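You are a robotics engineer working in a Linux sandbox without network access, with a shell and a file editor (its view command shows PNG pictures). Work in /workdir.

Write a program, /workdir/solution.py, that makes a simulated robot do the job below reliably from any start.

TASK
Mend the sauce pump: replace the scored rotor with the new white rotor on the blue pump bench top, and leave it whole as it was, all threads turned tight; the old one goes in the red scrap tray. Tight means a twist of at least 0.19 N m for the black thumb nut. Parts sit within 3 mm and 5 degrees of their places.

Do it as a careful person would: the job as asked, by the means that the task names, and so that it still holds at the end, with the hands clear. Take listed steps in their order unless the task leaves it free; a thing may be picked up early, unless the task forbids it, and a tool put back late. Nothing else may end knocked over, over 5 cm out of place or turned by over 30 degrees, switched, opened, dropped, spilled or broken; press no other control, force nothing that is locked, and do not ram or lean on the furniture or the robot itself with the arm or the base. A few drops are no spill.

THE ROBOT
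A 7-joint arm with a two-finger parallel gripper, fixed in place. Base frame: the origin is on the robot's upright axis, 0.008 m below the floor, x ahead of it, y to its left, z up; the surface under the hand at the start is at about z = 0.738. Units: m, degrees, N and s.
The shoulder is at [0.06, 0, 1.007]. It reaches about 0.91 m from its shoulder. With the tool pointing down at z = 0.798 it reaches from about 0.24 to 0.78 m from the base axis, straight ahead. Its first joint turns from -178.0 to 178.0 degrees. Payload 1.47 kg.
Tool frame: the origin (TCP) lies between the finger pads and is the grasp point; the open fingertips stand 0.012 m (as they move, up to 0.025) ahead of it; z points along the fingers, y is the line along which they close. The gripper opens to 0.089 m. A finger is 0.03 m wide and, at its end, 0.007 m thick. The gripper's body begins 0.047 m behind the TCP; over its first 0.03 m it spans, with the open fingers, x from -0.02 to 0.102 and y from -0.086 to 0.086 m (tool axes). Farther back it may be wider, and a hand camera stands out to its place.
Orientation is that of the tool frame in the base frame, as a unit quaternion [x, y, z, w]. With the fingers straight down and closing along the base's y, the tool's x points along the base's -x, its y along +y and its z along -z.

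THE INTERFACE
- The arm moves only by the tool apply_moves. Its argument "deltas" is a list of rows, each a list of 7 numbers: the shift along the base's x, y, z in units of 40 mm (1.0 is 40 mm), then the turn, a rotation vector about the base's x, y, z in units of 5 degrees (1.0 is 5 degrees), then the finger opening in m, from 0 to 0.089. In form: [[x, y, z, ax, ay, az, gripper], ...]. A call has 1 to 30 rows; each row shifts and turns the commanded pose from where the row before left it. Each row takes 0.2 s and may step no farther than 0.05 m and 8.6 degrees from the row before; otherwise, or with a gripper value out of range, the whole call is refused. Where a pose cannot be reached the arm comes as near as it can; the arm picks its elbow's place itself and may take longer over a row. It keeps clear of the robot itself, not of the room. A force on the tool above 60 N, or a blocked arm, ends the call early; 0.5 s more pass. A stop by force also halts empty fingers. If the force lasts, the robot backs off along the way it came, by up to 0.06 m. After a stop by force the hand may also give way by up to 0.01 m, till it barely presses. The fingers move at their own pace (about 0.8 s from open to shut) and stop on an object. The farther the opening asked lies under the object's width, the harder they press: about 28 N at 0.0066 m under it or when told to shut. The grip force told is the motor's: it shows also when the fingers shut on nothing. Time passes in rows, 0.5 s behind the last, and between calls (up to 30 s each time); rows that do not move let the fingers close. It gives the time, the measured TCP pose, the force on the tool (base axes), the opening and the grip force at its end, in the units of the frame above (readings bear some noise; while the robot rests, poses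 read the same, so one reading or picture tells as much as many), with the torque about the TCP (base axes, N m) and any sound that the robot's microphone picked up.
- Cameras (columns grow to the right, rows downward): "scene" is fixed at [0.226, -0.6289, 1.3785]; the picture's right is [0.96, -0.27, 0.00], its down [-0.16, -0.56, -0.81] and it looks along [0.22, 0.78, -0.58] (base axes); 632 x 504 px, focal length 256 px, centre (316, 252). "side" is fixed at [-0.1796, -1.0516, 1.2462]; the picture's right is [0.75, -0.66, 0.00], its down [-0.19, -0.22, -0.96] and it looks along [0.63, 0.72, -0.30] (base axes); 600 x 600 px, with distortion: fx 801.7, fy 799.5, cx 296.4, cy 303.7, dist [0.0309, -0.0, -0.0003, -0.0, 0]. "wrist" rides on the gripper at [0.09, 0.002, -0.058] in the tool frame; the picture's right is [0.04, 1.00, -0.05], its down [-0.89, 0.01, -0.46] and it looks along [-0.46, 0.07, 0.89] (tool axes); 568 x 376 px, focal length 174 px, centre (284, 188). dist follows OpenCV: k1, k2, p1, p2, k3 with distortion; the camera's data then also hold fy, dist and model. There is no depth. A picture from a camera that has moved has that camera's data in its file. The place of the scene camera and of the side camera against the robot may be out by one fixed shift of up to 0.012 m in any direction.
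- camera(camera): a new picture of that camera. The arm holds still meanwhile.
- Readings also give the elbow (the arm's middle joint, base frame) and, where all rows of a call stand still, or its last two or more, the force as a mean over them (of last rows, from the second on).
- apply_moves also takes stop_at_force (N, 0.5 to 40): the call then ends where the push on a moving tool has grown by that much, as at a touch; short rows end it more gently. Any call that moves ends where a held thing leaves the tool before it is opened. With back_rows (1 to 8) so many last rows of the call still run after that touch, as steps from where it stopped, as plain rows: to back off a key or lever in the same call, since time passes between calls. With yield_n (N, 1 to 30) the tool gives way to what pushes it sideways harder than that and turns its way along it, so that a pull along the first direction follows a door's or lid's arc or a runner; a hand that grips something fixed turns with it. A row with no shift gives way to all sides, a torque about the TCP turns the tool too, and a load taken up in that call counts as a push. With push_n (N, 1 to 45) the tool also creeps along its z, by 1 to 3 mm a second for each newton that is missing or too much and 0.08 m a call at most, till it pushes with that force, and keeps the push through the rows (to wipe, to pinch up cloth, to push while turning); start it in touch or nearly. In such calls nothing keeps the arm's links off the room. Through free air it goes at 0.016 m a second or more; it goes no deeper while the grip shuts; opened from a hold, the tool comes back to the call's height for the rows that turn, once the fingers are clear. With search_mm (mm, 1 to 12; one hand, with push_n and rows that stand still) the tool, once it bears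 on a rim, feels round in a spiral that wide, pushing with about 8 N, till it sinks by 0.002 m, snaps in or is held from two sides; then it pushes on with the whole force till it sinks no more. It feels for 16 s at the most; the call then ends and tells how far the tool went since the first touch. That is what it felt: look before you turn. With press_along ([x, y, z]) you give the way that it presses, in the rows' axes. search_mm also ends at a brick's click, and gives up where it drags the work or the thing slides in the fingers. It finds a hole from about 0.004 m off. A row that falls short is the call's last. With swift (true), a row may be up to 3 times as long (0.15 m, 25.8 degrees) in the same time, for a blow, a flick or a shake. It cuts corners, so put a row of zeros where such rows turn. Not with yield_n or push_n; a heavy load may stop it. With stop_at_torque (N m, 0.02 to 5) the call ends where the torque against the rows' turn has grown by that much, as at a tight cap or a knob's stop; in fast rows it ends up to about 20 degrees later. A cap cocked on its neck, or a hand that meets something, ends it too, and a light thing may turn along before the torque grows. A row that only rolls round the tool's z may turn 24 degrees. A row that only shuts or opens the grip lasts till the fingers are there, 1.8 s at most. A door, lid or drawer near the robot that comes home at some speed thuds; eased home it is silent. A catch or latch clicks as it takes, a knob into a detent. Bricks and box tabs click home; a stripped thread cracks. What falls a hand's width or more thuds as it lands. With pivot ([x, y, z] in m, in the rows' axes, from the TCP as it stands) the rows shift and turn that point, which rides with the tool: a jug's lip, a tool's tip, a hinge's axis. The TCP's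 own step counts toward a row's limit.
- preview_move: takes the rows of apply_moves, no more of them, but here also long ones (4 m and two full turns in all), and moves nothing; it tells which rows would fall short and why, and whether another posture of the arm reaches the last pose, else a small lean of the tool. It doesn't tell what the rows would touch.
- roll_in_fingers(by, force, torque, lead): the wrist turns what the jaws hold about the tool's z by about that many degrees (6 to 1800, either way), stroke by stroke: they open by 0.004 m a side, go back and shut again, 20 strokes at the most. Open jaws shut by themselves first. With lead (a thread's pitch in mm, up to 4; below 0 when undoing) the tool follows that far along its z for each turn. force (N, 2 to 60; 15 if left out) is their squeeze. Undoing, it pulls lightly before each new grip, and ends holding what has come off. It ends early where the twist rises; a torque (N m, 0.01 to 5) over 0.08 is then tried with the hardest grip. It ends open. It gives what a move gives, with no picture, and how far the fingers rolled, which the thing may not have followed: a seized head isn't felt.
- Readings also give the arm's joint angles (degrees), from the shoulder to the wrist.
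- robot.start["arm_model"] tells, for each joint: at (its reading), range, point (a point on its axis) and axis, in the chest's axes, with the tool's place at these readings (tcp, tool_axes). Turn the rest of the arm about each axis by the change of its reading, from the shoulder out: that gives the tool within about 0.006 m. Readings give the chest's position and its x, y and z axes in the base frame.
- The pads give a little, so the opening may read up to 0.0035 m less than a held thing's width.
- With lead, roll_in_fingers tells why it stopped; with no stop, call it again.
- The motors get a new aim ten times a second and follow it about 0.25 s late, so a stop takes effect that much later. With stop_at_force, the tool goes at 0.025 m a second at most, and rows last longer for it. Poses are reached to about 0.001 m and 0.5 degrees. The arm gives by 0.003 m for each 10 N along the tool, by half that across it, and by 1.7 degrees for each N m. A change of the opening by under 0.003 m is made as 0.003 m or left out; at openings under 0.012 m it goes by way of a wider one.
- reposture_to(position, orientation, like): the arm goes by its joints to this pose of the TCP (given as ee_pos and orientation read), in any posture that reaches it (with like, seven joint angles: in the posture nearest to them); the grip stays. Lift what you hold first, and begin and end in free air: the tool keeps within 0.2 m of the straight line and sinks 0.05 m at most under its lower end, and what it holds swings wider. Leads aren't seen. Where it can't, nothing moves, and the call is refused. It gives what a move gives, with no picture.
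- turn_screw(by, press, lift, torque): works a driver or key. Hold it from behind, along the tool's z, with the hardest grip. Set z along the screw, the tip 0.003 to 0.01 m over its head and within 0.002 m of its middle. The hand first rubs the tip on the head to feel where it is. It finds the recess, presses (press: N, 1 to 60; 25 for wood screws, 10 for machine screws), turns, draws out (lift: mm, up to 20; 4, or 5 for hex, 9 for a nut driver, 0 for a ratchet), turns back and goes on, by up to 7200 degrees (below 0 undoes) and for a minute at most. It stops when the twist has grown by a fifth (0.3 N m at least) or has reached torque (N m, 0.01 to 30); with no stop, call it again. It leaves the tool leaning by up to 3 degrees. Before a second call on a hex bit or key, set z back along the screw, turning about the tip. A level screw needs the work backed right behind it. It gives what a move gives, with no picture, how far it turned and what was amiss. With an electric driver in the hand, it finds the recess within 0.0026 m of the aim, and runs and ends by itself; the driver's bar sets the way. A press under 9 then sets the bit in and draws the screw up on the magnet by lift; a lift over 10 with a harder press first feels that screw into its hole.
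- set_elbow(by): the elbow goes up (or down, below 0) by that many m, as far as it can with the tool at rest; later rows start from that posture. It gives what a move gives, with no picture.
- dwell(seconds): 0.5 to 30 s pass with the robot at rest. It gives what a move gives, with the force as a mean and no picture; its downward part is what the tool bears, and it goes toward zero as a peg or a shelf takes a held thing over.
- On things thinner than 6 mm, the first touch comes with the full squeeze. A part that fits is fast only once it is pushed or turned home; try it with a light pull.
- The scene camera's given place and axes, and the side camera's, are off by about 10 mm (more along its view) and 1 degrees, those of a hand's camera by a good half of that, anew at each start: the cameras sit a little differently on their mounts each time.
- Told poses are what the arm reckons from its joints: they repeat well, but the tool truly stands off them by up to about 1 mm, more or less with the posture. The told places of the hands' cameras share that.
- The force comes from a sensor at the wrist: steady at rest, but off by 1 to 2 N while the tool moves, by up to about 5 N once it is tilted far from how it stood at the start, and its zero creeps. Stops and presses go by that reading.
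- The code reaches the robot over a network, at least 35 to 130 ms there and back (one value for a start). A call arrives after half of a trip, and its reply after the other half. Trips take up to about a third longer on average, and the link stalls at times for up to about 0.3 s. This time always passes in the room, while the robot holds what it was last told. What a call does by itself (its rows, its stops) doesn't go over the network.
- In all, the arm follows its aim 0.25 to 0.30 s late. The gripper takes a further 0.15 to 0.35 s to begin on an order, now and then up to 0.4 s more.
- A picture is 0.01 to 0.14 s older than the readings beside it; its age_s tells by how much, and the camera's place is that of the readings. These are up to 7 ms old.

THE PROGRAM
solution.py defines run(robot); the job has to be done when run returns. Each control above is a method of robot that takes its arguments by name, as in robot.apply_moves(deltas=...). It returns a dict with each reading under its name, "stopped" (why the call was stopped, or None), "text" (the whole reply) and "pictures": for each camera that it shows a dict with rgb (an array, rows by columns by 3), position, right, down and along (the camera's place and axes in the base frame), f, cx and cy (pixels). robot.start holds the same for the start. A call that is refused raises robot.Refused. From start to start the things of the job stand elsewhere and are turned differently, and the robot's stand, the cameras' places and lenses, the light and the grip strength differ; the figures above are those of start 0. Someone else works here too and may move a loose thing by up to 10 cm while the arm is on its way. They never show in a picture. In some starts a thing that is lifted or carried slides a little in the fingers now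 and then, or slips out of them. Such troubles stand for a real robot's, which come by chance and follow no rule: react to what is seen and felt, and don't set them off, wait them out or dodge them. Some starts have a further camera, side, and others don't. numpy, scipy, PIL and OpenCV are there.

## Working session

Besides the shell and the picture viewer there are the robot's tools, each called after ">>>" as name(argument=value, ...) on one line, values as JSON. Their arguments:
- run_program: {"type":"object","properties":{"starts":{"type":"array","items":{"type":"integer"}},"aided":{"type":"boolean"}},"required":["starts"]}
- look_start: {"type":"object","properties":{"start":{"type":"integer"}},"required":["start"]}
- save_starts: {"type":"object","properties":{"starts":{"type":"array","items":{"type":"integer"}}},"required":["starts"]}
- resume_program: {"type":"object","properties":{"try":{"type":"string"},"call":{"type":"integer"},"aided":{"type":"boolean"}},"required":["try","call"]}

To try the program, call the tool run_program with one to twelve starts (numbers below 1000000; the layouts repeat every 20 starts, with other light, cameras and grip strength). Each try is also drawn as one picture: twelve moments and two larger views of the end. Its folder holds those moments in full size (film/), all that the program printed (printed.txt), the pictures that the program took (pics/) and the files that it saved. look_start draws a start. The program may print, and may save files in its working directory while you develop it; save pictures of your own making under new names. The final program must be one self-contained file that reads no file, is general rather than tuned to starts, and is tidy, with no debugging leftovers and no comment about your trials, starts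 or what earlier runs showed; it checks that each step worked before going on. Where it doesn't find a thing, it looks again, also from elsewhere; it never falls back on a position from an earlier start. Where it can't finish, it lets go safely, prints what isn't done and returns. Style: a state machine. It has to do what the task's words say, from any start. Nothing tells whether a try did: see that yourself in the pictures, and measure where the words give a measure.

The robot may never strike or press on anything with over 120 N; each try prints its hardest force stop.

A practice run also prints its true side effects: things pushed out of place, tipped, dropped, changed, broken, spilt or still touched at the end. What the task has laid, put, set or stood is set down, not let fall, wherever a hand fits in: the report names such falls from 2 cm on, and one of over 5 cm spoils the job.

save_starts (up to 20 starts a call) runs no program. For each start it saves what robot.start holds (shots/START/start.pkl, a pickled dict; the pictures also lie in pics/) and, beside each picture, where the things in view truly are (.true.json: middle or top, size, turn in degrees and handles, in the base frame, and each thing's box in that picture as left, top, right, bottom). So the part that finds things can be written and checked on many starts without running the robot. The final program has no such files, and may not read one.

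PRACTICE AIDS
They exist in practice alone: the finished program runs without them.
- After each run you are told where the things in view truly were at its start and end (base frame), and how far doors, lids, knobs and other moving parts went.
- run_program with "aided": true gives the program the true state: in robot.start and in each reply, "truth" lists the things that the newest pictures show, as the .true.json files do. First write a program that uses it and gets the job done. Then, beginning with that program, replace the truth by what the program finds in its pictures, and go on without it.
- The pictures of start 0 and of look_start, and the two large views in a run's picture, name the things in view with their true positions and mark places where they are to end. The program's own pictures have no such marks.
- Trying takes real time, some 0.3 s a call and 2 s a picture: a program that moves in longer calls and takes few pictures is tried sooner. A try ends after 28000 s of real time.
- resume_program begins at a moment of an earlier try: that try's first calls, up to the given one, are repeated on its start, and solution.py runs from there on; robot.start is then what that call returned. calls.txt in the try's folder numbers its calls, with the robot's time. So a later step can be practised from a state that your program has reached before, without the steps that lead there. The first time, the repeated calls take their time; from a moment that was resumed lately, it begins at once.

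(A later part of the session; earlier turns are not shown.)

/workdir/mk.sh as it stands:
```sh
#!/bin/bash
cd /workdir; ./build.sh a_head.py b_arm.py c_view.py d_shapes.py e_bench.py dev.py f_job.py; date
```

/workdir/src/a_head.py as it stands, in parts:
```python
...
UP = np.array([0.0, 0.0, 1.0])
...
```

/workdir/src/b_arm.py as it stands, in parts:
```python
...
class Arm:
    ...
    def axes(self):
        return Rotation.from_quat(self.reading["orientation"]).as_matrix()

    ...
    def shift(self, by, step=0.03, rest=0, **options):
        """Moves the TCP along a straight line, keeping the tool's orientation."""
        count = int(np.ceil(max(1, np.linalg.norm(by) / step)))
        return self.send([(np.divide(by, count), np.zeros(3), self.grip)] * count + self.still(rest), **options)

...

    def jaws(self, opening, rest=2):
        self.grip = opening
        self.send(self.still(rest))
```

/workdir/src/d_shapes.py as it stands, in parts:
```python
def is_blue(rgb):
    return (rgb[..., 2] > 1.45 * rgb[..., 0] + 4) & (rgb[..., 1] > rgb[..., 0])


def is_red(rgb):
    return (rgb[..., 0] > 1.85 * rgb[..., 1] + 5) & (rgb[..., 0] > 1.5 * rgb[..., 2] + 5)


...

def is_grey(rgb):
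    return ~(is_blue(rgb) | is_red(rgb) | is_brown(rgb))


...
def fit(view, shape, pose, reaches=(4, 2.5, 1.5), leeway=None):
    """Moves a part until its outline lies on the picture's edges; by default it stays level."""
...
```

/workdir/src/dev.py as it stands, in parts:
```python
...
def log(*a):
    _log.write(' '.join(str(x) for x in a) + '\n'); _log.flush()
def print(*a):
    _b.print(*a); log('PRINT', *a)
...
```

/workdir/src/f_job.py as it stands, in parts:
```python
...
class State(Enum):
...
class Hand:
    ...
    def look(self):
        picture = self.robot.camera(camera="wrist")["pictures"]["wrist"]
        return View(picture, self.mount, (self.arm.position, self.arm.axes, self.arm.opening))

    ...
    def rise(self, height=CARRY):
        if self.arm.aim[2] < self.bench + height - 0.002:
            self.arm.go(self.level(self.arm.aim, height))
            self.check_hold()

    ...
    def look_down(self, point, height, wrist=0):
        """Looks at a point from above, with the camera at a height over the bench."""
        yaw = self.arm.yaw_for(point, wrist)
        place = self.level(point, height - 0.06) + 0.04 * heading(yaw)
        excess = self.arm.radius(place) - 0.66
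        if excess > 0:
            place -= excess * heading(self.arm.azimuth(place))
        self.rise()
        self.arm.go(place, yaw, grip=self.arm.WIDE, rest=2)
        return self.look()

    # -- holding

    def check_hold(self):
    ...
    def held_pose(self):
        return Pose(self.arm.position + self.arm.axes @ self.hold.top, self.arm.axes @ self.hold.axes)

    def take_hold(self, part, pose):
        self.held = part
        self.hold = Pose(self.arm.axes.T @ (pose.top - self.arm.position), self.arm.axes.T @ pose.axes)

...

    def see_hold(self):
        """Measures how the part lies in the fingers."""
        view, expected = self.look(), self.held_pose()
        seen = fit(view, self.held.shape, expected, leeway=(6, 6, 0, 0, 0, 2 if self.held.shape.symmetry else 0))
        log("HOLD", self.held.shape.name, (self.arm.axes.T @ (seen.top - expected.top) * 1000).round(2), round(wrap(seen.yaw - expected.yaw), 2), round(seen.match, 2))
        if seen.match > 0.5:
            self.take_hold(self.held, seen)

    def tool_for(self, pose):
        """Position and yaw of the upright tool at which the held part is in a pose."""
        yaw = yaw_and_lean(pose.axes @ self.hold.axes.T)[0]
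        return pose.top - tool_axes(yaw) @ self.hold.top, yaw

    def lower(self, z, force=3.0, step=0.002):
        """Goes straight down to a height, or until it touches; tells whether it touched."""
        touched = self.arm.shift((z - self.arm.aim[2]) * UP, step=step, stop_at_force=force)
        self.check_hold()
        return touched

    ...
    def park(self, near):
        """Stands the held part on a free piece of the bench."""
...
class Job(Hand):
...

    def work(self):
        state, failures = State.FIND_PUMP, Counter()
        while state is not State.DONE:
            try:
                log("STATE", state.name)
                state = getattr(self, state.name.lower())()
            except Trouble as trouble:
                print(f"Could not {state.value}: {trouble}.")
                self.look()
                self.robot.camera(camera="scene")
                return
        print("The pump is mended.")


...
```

View /workdir/v/a.png

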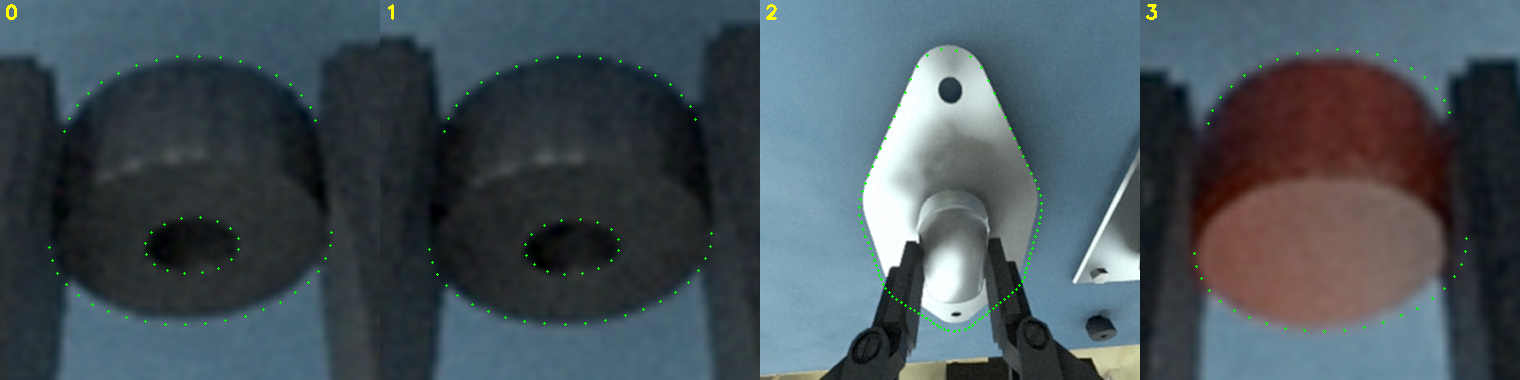

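```bash
cd /workdir && cat > ed.py <<'EOF'
def sub(f,old,new,cnt=1):
    s=open('/workdir/src/'+f).read()
    assert s.count(old)>=1,('missing',old[:60])
    assert cnt!=1 or s.count(old)==1,('many',old[:60])
    open('/workdir/src/'+f,'w').write(s.replace(old,new))
def between(f,a,b,new):
    s=open('/workdir/src/'+f).read()
    i=s.index(a); j=s.index(b,i+1) if b else len(s)
    open('/workdir/src/'+f,'w').write(s[:i]+new+s[j:])
EOF
python - <<'EOF'
from ed import *
between('d_shapes.py','def is_red','def is_grey','''def is_warm(rgb):
    return rgb[..., 0] > 1.4 * rgb[..., 1:].min(-1) + 4


def is_red(rgb):
    return is_warm(rgb) & (rgb[..., 1] - rgb[..., 2] < 0.33 * (rgb[..., 0] - rgb[..., 2]))


def is_brown(rgb):
    return is_warm(rgb) & ~is_red(rgb)


''')
sub('d_shapes.py','~(is_blue(rgb) | is_red(rgb) | is_brown(rgb))','~(is_blue(rgb) | is_warm(rgb))')
between('f_job.py','    def see_hold','    def tool_for','''    def see_hold(self):
        """Measures how far the part has slid down in the fingers."""
        view, expected = self.look(), self.held_pose()
        leeway = (0, 0, 4, 0, 0, 0)
        seen = max((fit(view, self.held.shape, replace(expected, top=expected.top - slide * UP), leeway=leeway)
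                    for slide in (0, 0.004, 0.008, 0.012)), key=lambda pose: pose.match)
        log("HOLD", self.held.shape.name, (self.arm.axes.T @ (seen.top - expected.top) * 1000).round(2), round(seen.match, 2))
        if seen.match > 0.4:
            self.take_hold(self.held, seen)

''')
between('f_job.py','    def work(self)','def run','''    def recover(self):
        """Gets the hand empty and clear after a step that failed."""
        self.arm.shift(0.02 * UP, step=0.004, stop_at_force=12)
        if self.held is not None and not self.held.seated:
            self.park(self.pump.top)
        self.held = None
        self.arm.jaws(max(self.arm.opening + 0.01, 0.04) if self.arm.opening < 0.07 else self.arm.WIDE)
        self.rise()

    def work(self):
        state, failures = State.FIND_PUMP, Counter()
        while state is not State.DONE:
            try:
                log("STATE", state.name)
                self.arm.lift_elbow()
                state = getattr(self, state.name.lower())()
            except Trouble as trouble:
                print(f"Could not {state.value}: {trouble}.")
                self.look()
                failures[state] += 1
                self.recover()
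                if failures[state] > 2:
                    self.robot.camera(camera="scene")
                    return
        print("The pump is mended.")


''')
sub('f_job.py','''                        self.rise()
                        return
                    self.draw_near''','''                        self.look()
                        self.rise()
                        return
                    self.draw_near''')
sub('b_arm.py','''    def jaws(self''','''    def lift_elbow(self):
        """Brings back an elbow that has drifted to the side."""
        if abs(self.reading["joint angles"][2]) > 20:
            self.reading = self.robot.set_elbow(by=0.3)
            self.aim, self.aim_axes = self.position, self.axes

    def jaws(self''')
EOF
./mk.sh
```

```text
1317 ../solution.py
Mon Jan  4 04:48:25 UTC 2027
```

>>> run_program(starts=[55,56,57,58,59,60,61,62], aided=true)

```text
start 55: the program ran to its end; ended at 908 s after 504 calls; force stops 2, the hardest at 83 N; side effects: none; picture: runs/018_start55/film.png
truly, at the start (base frame, m): white rotor middle [0.546, -0.304, 0.739], turned -174.0 degrees; pump cover middle [0.711, -0.083, 0.83], turned -92.0 degrees; black thumb nut middle [0.714, 0.001, 0.834], turned -92.0 degrees; black thumb nut middle [0.708, -0.167, 0.834], turned -92.0 degrees; scrap tray top [0.701, -0.299, 0.728], turned 73.0 degrees
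truly, at the end (base frame, m): white rotor middle [0.71, -0.106, 0.805], turned -92.0 degrees; pump cover middle [0.711, -0.083, 0.83], turned -92.0 degrees; black thumb nut middle [0.714, 0.001, 0.834], turned -76.0 degrees; black thumb nut middle [0.708, -0.167, 0.834], turned -111.0 degrees; scored rotor middle [0.705, -0.322, 0.743], turned -107.0 degrees; scrap tray top [0.701, -0.299, 0.728], turned 73.0 degrees; red scrap tray middle [0.701, -0.299, 0.739], turned 73.0 degrees
Could not screw the thumb nuts tight: a thumb nut does not seat.
Could not screw the thumb nuts tight: the thumb nut is nowhere to be seen.
Could not screw the thumb nuts tight: the thumb nut is nowhere to be seen.

start 56: the program ran to its end; ended at 874 s after 494 calls; force stops 0; side effects: none; picture: runs/018_start56/film.png
truly, at the start (base frame, m): white rotor middle [0.22, -0.676, 0.744], turned -117.0 degrees; pump cover middle [0.495, -0.438, 0.835], turned -137.0 degrees; black thumb nut middle [0.557, -0.382, 0.84], turned -173.0 degrees; black thumb nut middle [0.433, -0.495, 0.839], turned -137.0 degrees; scrap tray top [0.35, -0.584, 0.733], turned -19.0 degrees
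truly, at the end (base frame, m): white rotor middle [0.478, -0.454, 0.81], turned 43.0 degrees; pump cover middle [0.496, -0.439, 0.835], turned -137.0 degrees; black thumb nut middle [0.557, -0.382, 0.839], turned -51.0 degrees; black thumb nut middle [0.433, -0.495, 0.839], turned -150.0 degrees; scored rotor middle [0.366, -0.6, 0.748], turned 161.0 degrees; scrap tray top [0.35, -0.584, 0.733], turned -19.0 degrees
Could not check the finished job: the scrap tray is nowhere to be seen.
Could not check the finished job: the scrap tray is nowhere to be seen.
Could not check the finished job: the scrap tray is nowhere to be seen.

start 57: the program crashed; ended at 825 s after 486 calls; force stops 0; side effects: none; picture: runs/018_start57/film.png
truly, at the start (base frame, m): white rotor middle [0.726, 0.135, 0.751], turned -141.0 degrees; pump cover middle [0.522, 0.449, 0.842], turned -50.0 degrees; black thumb nut middle [0.468, 0.514, 0.846], turned -50.0 degrees; black thumb nut middle [0.576, 0.385, 0.847], turned 117.0 degrees; scrap tray top [0.597, 0.267, 0.74], turned 68.0 degrees; red scrap tray middle [0.597, 0.267, 0.751], turned 68.0 degrees
truly, at the end (base frame, m): white rotor middle [0.537, 0.432, 0.817], turned -50.0 degrees; pump cover middle [0.522, 0.449, 0.842], turned -51.0 degrees; black thumb nut middle [0.468, 0.514, 0.846], turned -114.0 degrees; black thumb nut middle [0.576, 0.385, 0.846], turned 12.0 degrees; scored rotor middle [0.599, 0.244, 0.755], turned 69.0 degrees; scrap tray top [0.597, 0.267, 0.74], turned 68.0 degrees; red scrap tray middle [0.597, 0.267, 0.751], turned 68.0 degrees; leaflet middle [0.678, 0.693, 0.868], turned -49.0 degrees
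Could not take the cover off: the cover slipped out of the fingers.
Could not screw the thumb nuts tight: a thumb nut does not seat.
Traceback (most recent call last):
  File "solution.py", line 1304, in work
    state = getattr(self, state.name.lower())()
  File "solution.py", line 1268, in screw_on
    raise Trouble("a thumb nut does not seat")
<run_path>.Trouble: a thumb nut does not seat

During handling of the above exception, another exception occurred:

Traceback (most recent call last):
  File "solution.py", line 1317, in run
    Job(Spy(robot)).work()
    ~~~~~~~~~~~~~~~~~~~~^^
  File "solution.py", line 1309, in work
    self.recover()
    ~~~~~~~~~~~~^^
  File "solution.py", line 1293, in recover
    self.park(self.pump.top)
    ~~~~~~~~~^^^^^^^^^^^^^^^
  File "solution.py", line 863, in park
    self.set_down(upright(spot + part.shape.height * UP, yaw + turned), part.room)
    ~~~~~~~~~~~~~^^^^^^^^^^^^^^^^^^^^^^^^^^^^^^^^^^^^^^^^^^^^^^^^^^^^^^^^^^^^^^^^^
  File "solution.py", line 836, in set_down
    self.travel(position, yaw)
    ~~~~~~~~~~~^^^^^^^^^^^^^^^
  File "solution.py", line 760, in travel
    self.rise(min(height, CARRY))
    ~~~~~~~~~^^^^^^^^^^^^^^^^^^^^
  File "solution.py", line 756, in rise
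    self.check_hold()
    ~~~~~~~~~~~~~~~^^
  File "solution.py", line 787, in check_hold
    raise Trouble(f"the {part.shape.name} slipped out of the fingers")
<run_path>.Trouble: the thumb nut slipped out of the fingers

start 58: the program ran to its end; ended at 804 s after 436 calls; force stops 0; side effects: none; picture: runs/018_start58/film.png
truly, at the start (base frame, m): white rotor middle [0.688, 0.168, 0.745], turned 72.0 degrees; pump cover middle [0.509, 0.468, 0.836], turned -43.0 degrees; black thumb nut middle [0.448, 0.526, 0.84], turned 76.0 degrees; black thumb nut middle [0.57, 0.411, 0.841], turned -119.0 degrees; scrap tray top [0.7, 0.346, 0.734], turned -132.0 degrees
truly, at the end (base frame, m): white rotor middle [0.526, 0.453, 0.811], turned -43.0 degrees; pump cover middle [0.509, 0.468, 0.836], turned -43.0 degrees; black thumb nut middle [0.448, 0.526, 0.84], turned -149.0 degrees; black thumb nut middle [0.57, 0.411, 0.84], turned 101.0 degrees; scored rotor middle [0.715, 0.362, 0.749], turned 46.0 degrees; scrap tray top [0.7, 0.346, 0.734], turned -132.0 degrees; red scrap tray middle [0.7, 0.346, 0.745], turned -132.0 degrees; leaflet middle [0.689, 0.729, 0.862], turned -48.0 degrees
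The pump is mended.

start 59: the program ran to its end; ended at 586 s after 374 calls; force stops 0; side effects: none; picture: runs/018_start59/film.png
truly, at the start (base frame, m): white rotor middle [0.558, 0.092, 0.752], turned -147.0 degrees; pump cover middle [0.493, 0.297, 0.843], turned -49.0 degrees; black thumb nut middle [0.438, 0.361, 0.847], turned -49.0 degrees; black thumb nut middle [0.547, 0.234, 0.847], turned -49.0 degrees; scrap tray top [0.7, 0.129, 0.741], turned -116.0 degrees
truly, at the end (base frame, m): white rotor middle [0.478, 0.315, 0.818], turned 41.0 degrees; white rotor middle [0.558, 0.092, 0.752], turned -147.0 degrees; pump cover middle [0.342, 0.448, 0.746], turned 41.0 degrees; red rotor cap middle [0.303, 0.307, 0.744], turned -49.0 degrees; red rotor cap middle [0.543, 0.447, 0.744], turned -49.0 degrees; black thumb nut middle [0.413, 0.158, 0.746], turned 157.0 degrees; black thumb nut middle [0.343, 0.227, 0.746], turned 176.0 degrees; scored rotor middle [0.699, 0.128, 0.756], turned 64.0 degrees; scrap tray top [0.7, 0.129, 0.741], turned -116.0 degrees; red scrap tray middle [0.7, 0.129, 0.752], turned -116.0 degrees
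Could not fit the new rotor: the white rotor could not be picked up.
Could not fit the new rotor: the white rotor could not be picked up.
Could not fit the new rotor: the white rotor could not be picked up.

start 60: the program ran to its end; ended at 108 s after 68 calls; force stops 0; side effects: none; picture: runs/018_start60/film.png
truly, at the start (base frame, m): white rotor middle [0.569, -0.164, 0.753], turned 20.0 degrees; pump cover middle [0.691, -0.149, 0.845], turned -93.0 degrees; black thumb nut middle [0.696, -0.065, 0.849], turned 20.0 degrees; black thumb nut middle [0.687, -0.233, 0.849], turned 127.0 degrees; scrap tray top [0.564, -0.389, 0.742], turned 124.0 degrees
truly, at the end (base frame, m): white rotor middle [0.569, -0.164, 0.753], turned 20.0 degrees; pump cover middle [0.691, -0.149, 0.845], turned -93.0 degrees; black thumb nut middle [0.696, -0.065, 0.849], turned 20.0 degrees; black thumb nut middle [0.687, -0.233, 0.849], turned 127.0 degrees; scrap tray top [0.564, -0.389, 0.742], turned 124.0 degrees
Could not find the pump: the pump is nowhere to be seen.
Could not find the pump: the pump is nowhere to be seen.
Could not find the pump: the pump is nowhere to be seen.

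start 61: the program crashed; ended at 702 s after 388 calls; force stops 3, the hardest at 73 N; side effects: pump cover is still touched; pump nut left is still touched; picture: runs/018_start61/film.png
truly, at the start (base frame, m): white rotor middle [0.564, 0.101, 0.752], turned -119.0 degrees; pump cover middle [0.404, 0.383, 0.844], turned -41.0 degrees; black thumb nut middle [0.341, 0.439, 0.847], turned -41.0 degrees; black thumb nut middle [0.467, 0.327, 0.848], turned 117.0 degrees; scrap tray top [0.4, 0.208, 0.741], turned -12.0 degrees; red scrap tray middle [0.4, 0.208, 0.752], turned -12.0 degrees
truly, at the end (base frame, m): white rotor middle [0.421, 0.368, 0.818], turned 138.0 degrees; pump cover middle [0.404, 0.383, 0.844], turned -41.0 degrees; black thumb nut middle [0.341, 0.439, 0.848], turned 43.0 degrees; black thumb nut middle [0.274, 0.504, 0.746], turned 95.0 degrees; scored rotor middle [0.401, 0.207, 0.756], turned -12.0 degrees; scrap tray top [0.401, 0.208, 0.741], turned -12.0 degrees; red scrap tray middle [0.401, 0.208, 0.752], turned -12.0 degrees; leaflet middle [0.657, 0.524, 0.87], turned -50.0 degrees
Could not screw the thumb nuts tight: a thumb nut does not seat.
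Traceback (most recent call last):
  File "solution.py", line 1304, in work
    state = getattr(self, state.name.lower())()
  File "solution.py", line 1268, in screw_on
    raise Trouble("a thumb nut does not seat")
<run_path>.Trouble: a thumb nut does not seat

During handling of the above exception, another exception occurred:

Traceback (most recent call last):
  File "solution.py", line 1317, in run
    Job(Spy(robot)).work()
    ~~~~~~~~~~~~~~~~~~~~^^
  File "solution.py", line 1309, in work
    self.recover()
    ~~~~~~~~~~~~^^
  File "solution.py", line 1293, in recover
    self.park(self.pump.top)
    ~~~~~~~~~^^^^^^^^^^^^^^^
  File "solution.py", line 863, in park
    self.set_down(upright(spot + part.shape.height * UP, yaw + turned), part.room)
    ~~~~~~~~~~~~~^^^^^^^^^^^^^^^^^^^^^^^^^^^^^^^^^^^^^^^^^^^^^^^^^^^^^^^^^^^^^^^^^
  File "solution.py", line 838, in set_down
    self.check_hold()
    ~~~~~~~~~~~~~~~^^
  File "solution.py", line 787, in check_hold
    raise Trouble(f"the {part.shape.name} slipped out of the fingers")
<run_path>.Trouble: the thumb nut slipped out of the fingers

start 62: the program ran to its end; ended at 614 s after 393 calls; force stops 0; side effects: none; picture: runs/018_start62/film.png
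truly, at the start (base frame, m): white rotor middle [0.537, 0.145, 0.739], turned 57.0 degrees; pump cover middle [0.586, 0.349, 0.83], turned -49.0 degrees; black thumb nut middle [0.531, 0.412, 0.834], turned -49.0 degrees; black thumb nut middle [0.641, 0.285, 0.834], turned -49.0 degrees; scrap tray top [0.69, 0.145, 0.728], turned 111.0 degrees
truly, at the end (base frame, m): white rotor middle [0.571, 0.366, 0.805], turned 41.0 degrees; white rotor middle [0.537, 0.145, 0.739], turned 57.0 degrees; pump cover middle [0.337, 0.42, 0.734], turned -49.0 degrees; red rotor cap middle [0.497, 0.219, 0.731], turned -49.0 degrees; red rotor cap middle [0.426, 0.549, 0.731], turned -49.0 degrees; black thumb nut middle [0.437, 0.279, 0.733], turned 160.0 degrees; black thumb nut middle [0.456, 0.47, 0.733], turned 175.0 degrees; scored rotor middle [0.69, 0.145, 0.743], turned -69.0 degrees; scrap tray top [0.69, 0.145, 0.728], turned 111.0 degrees; red scrap tray middle [0.69, 0.145, 0.739], turned 111.0 degrees
Could not fit the new rotor: the white rotor could not be picked up.
Could not fit the new rotor: the white rotor could not be picked up.
Could not fit the new rotor: the white rotor could not be picked up.
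```

```bash
cd /workdir; for s in 55 56 57 58 61; do echo == $s; grep -E "^(HOLD|PICK|INSERT|CAPHOME|NUTON|SEAT|TWIST|PRINT)" runs/018_start$s/log.txt | sed 's/  */ /g' | cut -c1-110 | tr '\n' ';'; echo; grep INSPECT\  runs/018_start$s/log.txt | cut -c1-20; done
```

```text
== 55
HOLD thumb nut [ 0.03 -0. 0.06] 0.88;HOLD thumb nut [0. 0.02 0.32] 0.91;HOLD cover [-0. -0.02 -0.43] 0.97;HOLD red cap [-0. 0. 0.28] 0.83;HOLD red cap [ 0. -0. 0.18] 0.81;HOLD scored rotor [ 0. -0. -1.3] 0.3;PICK white rotor [ 0.14 -0.17 0. ] 0.59 False 0;HOLD white rotor [ 0. 0. -0.56] 0.56;INSERT white rotor [ 0.48 0.15 28.36];INSERT white rotor [-0.02 -0.35 0.36];PICK red cap [-0.06 0.47 0. ] 0.84 False 0;HOLD red cap [ 0.02 -0.01 -0.08] 0.72;INSERT red cap [0.29 0.63 0.79];CAPHOME [-0.17 -0.45 -0.2 ] snap;PICK red cap [ 0.07 -0.29 0. ] 1.0 False 0;HOLD red cap [ 0. 0. -0.85] 0.31;INSERT red cap [0.11 0.97 0.6 ];CAPHOME [ 0.09 -0.37 -0.3 ] snap;PICK cover [0.19 0.11 0. ] 1.0 False 0;HOLD cover [-0. -0. -0.56] 0.79;INSERT cover [0.53 0.55 0.57];PICK thumb nut [ 0.04 -0.38 0. ] 0.81 False 0;HOLD thumb nut [ 0. -0. 0.57] 0.85;NUTON [ 0.72 -0.88 6.73];SEAT [ 0.42 0.32 -3.27];TWIST [0.32, 0.16, 0.56, 0.82, 0.79, 0.86, 0.62, 0.62, 0.47, 0.44];PICK thumb nut [-0.16 -0.05 0. ] 0.85 False 0;HOLD thumb nut [ 0. 0. -0.21] 0.59;NUTON [ 0.17 -0.36 7.31];PRINT Could not screw the thumb nuts tight: a thumb nut does not seat.;HOLD thumb nut [ 0.25 -0.55 9.01] 0.13;PRINT Could not screw the thumb nuts tight: the thumb nut is nowhere to be seen.;PRINT Could not screw the thumb nuts tight: the thumb nut is nowhere to be seen.;
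INSPECT 1 0 1.0 {(-1
== 56
HOLD thumb nut [ 0. -0.01 -1.65] 0.94;HOLD thumb nut [0. 0. 0.81] 0.97;HOLD cover [ 0.01 -0.01 0.17] 0.93;HOLD red cap [0. 0. 0.41] 0.86;HOLD red cap [-0. -0. 0.44] 0.87;HOLD scored rotor [ 0. 0. -0.5] 0.3;PICK white rotor [0.21 0.54 0. ] 0.56 False 0;HOLD white rotor [0.01 0. 3.69] 0.5;INSERT white rotor [ 0.12 -0.32 0.11];PICK red cap [ 0.3 -0. 0. ] 0.93 False 0;HOLD red cap [-0. -0. -0.41] 0.8;INSERT red cap [ 0.11 -0.12 1.01];CAPHOME [ 0.07 0.13 -0.1 ] snap;PICK red cap [-0.09 -0.37 0. ] 0.95 False 0;HOLD red cap [-0.02 -0.02 -0. ] 0.63;INSERT red cap [-0. -0.18 0.3 ];CAPHOME [-0.37 -0.13 1.2 ] snap;PICK cover [ 0.42 -0.13 0. ] 0.99 False 2;PICK cover [0.1 0.2 0. ] 0.99 False 0;HOLD cover [ 0. -0. 2.82] 0.67;INSERT cover [ 0.63 -0.16 0.48];PICK thumb nut [-0.25 -0.15 0. ] 0.88 False 0;HOLD thumb nut [-0. -0. -0.39] 0.91;NUTON [-0.06 -0.34 7.19];SEAT [-0.06 -0.14 -0.71];TWIST [0.35, 0.51, 0.55, 0.62, 0.48, 0.33, 0.26, 0.24, 0.4, 0.47];PICK thumb nut [-0.9 -0.3 0. ] 0.92 False 0;HOLD thumb nut [-0. -0. 0.16] 0.68;NUTON [-0.2 -0.51 6.55];SEAT [ 0.3 -0.71 0.85];TWIST [0.37, 0.48, 0.59, 0.61, 0.47, 0.44, 0.24, 0.19, 0.36, 0.47];PRINT Could not check the finished job: the scrap tray is nowhere to be seen.;PRINT Could not check the finished job: the scrap tray is nowhere to be seen.;PRINT Could not check the finished job: the scrap tray is nowhere to be seen.;
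INSPECT 1 0 1.0 {(-1
== 57
HOLD thumb nut [ 0. 0. -0.37] 0.92;HOLD thumb nut [0. 0. 0.21] 0.89;PRINT Could not take the cover off: the cover slipped out of the fingers.;HOLD cover [-0. -0. 0.43] 0.4;HOLD red cap [-0. -0. 0.27] 0.9;HOLD red cap [-0. 0. 0.13] 0.84;HOLD scored rotor [ 0.01 -0.01 -0.36] 0.22;PICK white rotor [-0.31 0.07 0. ] 0.56 False 8;PICK white rotor [-0.22 -0.11 0. ] 0.53 False 0;HOLD white rotor [ 0. -0. -0.89] 0.69;INSERT white rotor [0.19 0.09 0.79];PICK red cap [-0.05 -0.43 0. ] 1.0 False 0;HOLD red cap [ 0.04 -0.03 0.05] 1.0;INSERT red cap [0.42 0.08 0.35];CAPHOME [-0.6 -0.22 -0.1 ] snap;PICK red cap [ 0.1 -0.23 0. ] 1.0 False 0;HOLD red cap [ 0. -0. 0.01] 0.7;INSERT red cap [ 0.06 -0.02 0.69];CAPHOME [ 0.43 0.08 -0.1 ] snap;PICK cover [-0.09 0.19 0. ] 0.99 False 0;HOLD cover [-0.03 -0.02 -0.22] 0.63;INSERT cover [-0.14 -0.33 0.72];PICK thumb nut [ 0.13 -0.31 0. ] 0.9 False 0;HOLD thumb nut [-0. -0. 0.17] 0.84;NUTON [0.7 0.35 6.83];SEAT [ 0.3 0.05 -2.07];TWIST [0.38, 0.47, 0.41, 0.8, 0.79, 0.72, 0.51, 0.49, 0.29, 0.48];PICK thumb nut [ 0.05 -0.37 0. ] 0.91 False 0;HOLD thumb nut [ 0. 0.01 -0.04] 0.85;NUTON [ 0.71 -0.24 6.74];PRINT Could not screw the thumb nuts tight: a thumb nut does not seat.;
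INSPECT 1 0 1.0 {(-1
== 58
HOLD thumb nut [0. 0. 1.12] 0.95;HOLD thumb nut [0. 0. 1.26] 0.96;HOLD cover [ 0.03 -0.02 0.12] 0.94;HOLD red cap [0. 0. 0.7] 0.83;HOLD red cap [0. 0. 0.9] 0.91;HOLD scored rotor [-0.54 -0.17 0.18] 0.3;PICK white rotor [-0.33 0.03 0. ] 0.63 False 0;HOLD white rotor [-0.01 -0.01 0.34] 0.52;INSERT white rotor [ 0.16 0.14 -0.24];PICK red cap [-0.11 0.2 0. ] 0.83 False 0;HOLD red cap [ 0. -0. -0.3] 0.81;INSERT red cap [0.21 0.23 0.9 ];CAPHOME [ 0.31 -0.18 0. ] snap;PICK red cap [ 0.22 -0.09 0. ] 0.93 False 0;HOLD red cap [ 0. -0. 0.26] 0.43;INSERT red cap [0.14 0.29 0.33];CAPHOME [ 0.37 -0.2 0.2 ] snap;PICK cover [ 0. -0.1 0. ] 0.99 False 0;HOLD cover [-0. -0. 0.2] 0.77;INSERT cover [ 0.13 0.56 -0.1 ];PICK thumb nut [-0.09 0.18 0. ] 0.87 False 0;HOLD thumb nut [ 0.01 -0. -0.05] 0.87;NUTON [ 0.54 -0.1 6.35];SEAT [ 1.34 -0.4 -2.45];TWIST [0.38, 0.29, 0.19, 0.19, 0.42, 0.53, 0.63, 0.33, 0.25, 0.22];PICK thumb nut [-0.14 0.09 0. ] 0.82 False 0;HOLD thumb nut [-0.01 -0.03 -0.44] 0.8;NUTON [ 0.74 -0.06 7.04];SEAT [ 0.64 -0.36 -0.36];TWIST [0.26, 0.46, 0.39, 0.27, 0.16, 0.49, 0.58, 0.54, 0.37, 0.34];PRINT The pump is mended.;
INSPECT 1 0 1.0 {(-1
== 61
HOLD thumb nut [-0. 0. 1.04] 0.95;HOLD thumb nut [0.01 0.03 0.39] 0.9;HOLD cover [ 0. -0. -0.4] 0.84;HOLD red cap [0. 0. 0.53] 0.81;HOLD red cap [ 0. 0.01 -2.92] 0.92;HOLD scored rotor [-0. 0. -0.89] 0.49;PICK white rotor [-0.82 -0.54 0. ] 0.53 False 0;HOLD white rotor [-0. -0. -0.35] 0.56;INSERT white rotor [-0.27 0.58 0.45];PICK red cap [ 0.19 -0.07 0. ] 0.9 False 0;HOLD red cap [-0. -0. 0.04] 0.65;INSERT red cap [0.43 0.05 0.56];CAPHOME [ 0.08 0.09 -0.3 ] snap;PICK red cap [ 0.11 -0.22 0. ] 0.9 False 0;HOLD red cap [-0.01 -0.01 0.59] 0.4;INSERT red cap [-0.2 0.41 0.4 ];CAPHOME [ 0.08 0.33 -0.3 ] snap;PICK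 cover [0.05 0.23 0. ] 1.0 False 0;HOLD cover [ 0. 0. -0.4] 0.61;INSERT cover [-0.53 -0.03 0.4 ];PICK thumb nut [ 0.26 -0.05 0. ] 0.87 False 0;HOLD thumb nut [-0.01 0.02 -0.1 ] 0.92;NUTON [0.45 0.35 7.1 ];PRINT Could not screw the thumb nuts tight: a thumb nut does not seat.;
INSPECT 1 15 0.95833
```

```bash
cd /workdir && sed -n '/^NUTON/,$p' runs/018_start61/log.txt | grep -v "jaws<\|go<screw" | sed 's/<work//; s/  */ /g' | cut -c1-210 | head -60
```

```text
NUTON [0.45 0.35 7.1 ]
#316 t571 screw_on [340.3 439.2 872.1] F [-0.1 -0.8 3.2] Tz 0.02 op 29.2/28 yaw 117.0 lean 0.0 J3 -72 J7 91 {'push_n': 4} 
#317 t573 shift<screw_on [340.4 439.3 872.1] F [-3.5 -2.7 2.9] Tz -0.04 op 29.2/28 yaw 117.3 lean 0.2 J3 -72 J7 91 {'stop_at_force': 3} stopped in row 3: the force on the tool changed by as much as was asked; t
#319 t577 screw_on [340.1 439.1 872.3] F [ 0.2 -0.3 0.4] Tz -0.02 op 40.0/0 yaw -2.5 lean 0.2 J3 -32 J7 -128 
#322 t584 screw_on [340.4 439.1 871.5] F [-1.4 2. 3. ] Tz -0.02 op 29.2/28 yaw 117.5 lean 0.1 J3 -61 J7 99 {'push_n': 4} 
#323 t586 shift<screw_on [340.4 439. 871.5] F [-1.1 2.5 0.9] Tz -0.03 op 29.2/28 yaw 117.5 lean 0.1 J3 -61 J7 99 {'stop_at_force': 3} stopped in row 4: the force on the tool changed by as much as was asked; the
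#325 t590 screw_on [340.6 438.6 872.5] F [-0.5 0. 0.4] Tz -0.01 op 40.0/0 yaw -2.2 lean 0.3 J3 -20 J7 -126 
#328 t596 screw_on [340.2 439.2 870.5] F [-0.8 2.3 0.4] Tz 0.01 op 29.2/28 yaw 117.0 lean 0.2 J3 -60 J7 99 {'stop_at_torque': 0.15} 
#329 t600 screw_on [340.7 438.5 871.4] F [-0.4 -0.4 0.3] Tz -0.02 op 40.0/0 yaw -2.1 lean 0.3 J3 -22 J7 -126 
#332 t607 screw_on [340.2 439.4 870.7] F [0.2 3.1 0.3] Tz 0.01 op 29.2/28 yaw 117.1 lean 0.1 J3 -59 J7 100 {'stop_at_torque': 0.15} 
#333 t610 screw_on [340.6 438.1 871.4] F [-0.1 0. 0.6] Tz -0.01 op 40.3/0 yaw -1.9 lean 0.1 J3 -21 J7 -126 
#336 t617 screw_on [340.4 439. 870.8] F [-0.8 2.2 0.6] Tz 0.02 op 28.9/28 yaw 117.0 lean 0.2 J3 -60 J7 100 {'stop_at_torque': 0.15} 
#337 t620 screw_on [340.7 438.5 871.5] F [ 0.1 -0.4 0.4] Tz -0.01 op 40.0/0 yaw -1.9 lean 0.1 J3 -21 J7 -126 
#340 t627 screw_on [340.5 438.9 870.6] F [-1.4 2.1 0.2] Tz 0.0 op 28.9/28 yaw 117.1 lean 0.3 J3 -59 J7 100 {'stop_at_torque': 0.15} 
#341 t630 screw_on [340.6 438.2 871.3] F [ 0. -0.3 0.3] Tz -0.02 op 40.0/0 yaw -2.2 lean 0.2 J3 -20 J7 -125 
#344 t637 screw_on [340.6 438.8 870.6] F [-1.3 2. 0.4] Tz 0.01 op 29.2/28 yaw 117.3 lean 0.1 J3 -59 J7 100 {'stop_at_torque': 0.15} 
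#345 t640 screw_on [340.5 438.6 871.1] F [ 0. -0.4 0.5] Tz -0.01 op 40.3/0 yaw -2.5 lean 0.1 J3 -18 J7 -125 
#348 t647 screw_on [340.5 439.2 870.4] F [-1. 1.5 2.6] Tz 0.01 op 29.2/28 yaw 117.3 lean 0.2 J3 -59 J7 100 {'stop_at_torque': 0.15} 
#349 t650 screw_on [340.7 438.3 868.8] F [ 0.1 -0.4 0.4] Tz -0.01 op 40.3/0 yaw -2.1 lean 0.2 J3 -20 J7 -126 
#352 t657 screw_on [340.4 438.6 869.3] F [-2.3 -2.6 2.3] Tz -0.14 op 29.2/28 yaw 118.0 lean 0.2 J3 -58 J7 99 {'stop_at_torque': 0.15} stopped in row 17: the torque grew by the amount asked; the commanded pose i
#353 t661 screw_on [340.1 439. 869.6] F [ 0.1 -0.7 0.2] Tz -0.01 op 40.3/0 yaw -1.6 lean 0.0 J3 -20 J7 -126 
#356 t664 screw_on [340.9 438.7 869.4] F [-1.7 -2.2 2.2] Tz -0.5 op 28.9/28 yaw -13.7 lean 0.2 J3 -20 J7 -114 {'stop_at_torque': 0.15} stopped in row 3: the torque grew by the amount asked; the commanded pose i
#357 t666 screw_on [340.9 438.6 869.2] F [ 0. -0.4 0.4] Tz -0.02 op 40.3/0 yaw -1.7 lean 0.2 J3 -17 J7 -126 
#360 t669 screw_on [340.4 438.8 869.3] F [-1.2 0.4 0.8] Tz -0.25 op 29.6/27 yaw -2.5 lean 0.3 J3 -17 J7 -124 {'stop_at_torque': 0.15} stopped in row 2: the torque grew by the amount asked; the commanded pose is
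#361 t670 screw_on [340.4 438.9 869.4] F [-0.1 -0.4 0.2] Tz -0.02 op 39.6/0 yaw -2.4 lean 0.3 J3 -17 J7 -124 
#364 t674 screw_on [340.8 438.7 869.3] F [0.3 1.5 0.2] Tz -0.06 op 28.9/28 yaw -3.6 lean 0.4 J3 -16 J7 -123 {'stop_at_torque': 0.15} stopped in row 2: the torque grew by the amount asked; the commanded pose is 
#365 t675 screw_on [340.9 438.7 869.4] F [-0.1 -0.5 0.3] Tz -0.02 op 40.3/0 yaw -2.5 lean 0.4 J3 -16 J7 -124 
#368 t678 screw_on [340.9 438.8 869.3] F [-0.5 0.8 1.5] Tz -0.21 op 29.2/28 yaw -3.4 lean 0.1 J3 -15 J7 -123 {'stop_at_torque': 0.15} stopped in row 2: the torque grew by the amount asked; the commanded pose is
#369 t680 screw_on [340.9 438.8 869.3] F [ 0.1 -0.5 0.4] Tz -0.01 op 40.3/0 yaw -2.2 lean 0.1 J3 -14 J7 -124 
#372 t683 screw_on [340.8 438.8 869.3] F [-1. 0. 1.9] Tz -0.29 op 29.2/28 yaw -5.6 lean 0.1 J3 -14 J7 -120 {'stop_at_torque': 0.15} stopped in row 2: the torque grew by the amount asked; the commanded pose is n
#373 t685 screw_on [340.8 438.8 869.2] F [-0.1 -0.6 0.4] Tz -0.01 op 40.3/0 yaw -1.9 lean 0.1 J3 -13 J7 -124 
#376 t688 screw_on [340.6 438.8 869.2] F [-0.2 0.5 1.1] Tz -0.19 op 28.9/28 yaw -3.1 lean 0.0 J3 -12 J7 -123 {'stop_at_torque': 0.15} stopped in row 2: the torque grew by the amount asked; the commanded pose is
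#377 t689 screw_on [340.7 438.8 869.2] F [-0.1 -0.5 0.3] Tz -0.01 op 40.3/0 yaw -2.4 lean 0.1 J3 -12 J7 -123 
#380 t693 screw_on [340.6 438.8 869.2] F [0.3 1.9 0.3] Tz -0.08 op 28.9/28 yaw -3.6 lean 0.1 J3 -11 J7 -122 {'stop_at_torque': 0.15} stopped in row 2: the torque grew by the amount asked; the commanded pose is 
#381 t694 screw_on [340.7 438.8 869.2] F [-0.2 -0.6 0.4] Tz 0.0 op 40.3/0 yaw -2.3 lean 0.1 J3 -11 J7 -123 
PRINT Could not screw the thumb nuts tight: a thumb nut does not seat.
#384 PIC 50 look
#385 t698 shift<recover [340.7 438.8 869.3] F [-1. -0.5 1.7] Tz -0.07 op 29.2/28 yaw -2.3 lean 0.1 J3 -10 J7 -123 {'stop_at_force': 12} stopped in row 3: the force on the tool changed by as much as was asked; t
#386 t699 go<rise<travel<set_down [340.1 439. 870.8] F [ 1.1 2.9 -0.2] Tz -0.07 op 28.9/28 yaw -2.4 lean 0.7 J3 -10 J7 -122 stops so far: 1, the hardest at 64 N | stopped in row 2: the force on the tool passed 
#387 t700 go<travel<set_down<park [339.1 438.7 870.8] F [ 2.7 3.6 -1.7] Tz 0.01 op 29.2/28 yaw -6.2 lean 1.3 J3 -10 J7 -118 stops so far: 2, the hardest at 73 N | stopped in row 3: the force on the tool passed 
#388 t702 go<set_down<park<recover [319.7 417.3 859.1] F [-19.2 -19.1 4.5] Tz 0.06 op 0.0/20 yaw -5.9 lean 2.9 J3 -9 J7 -117 stops so far: 3, the hardest at 73 N | stopped in row 4: the force on the tool passed
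```

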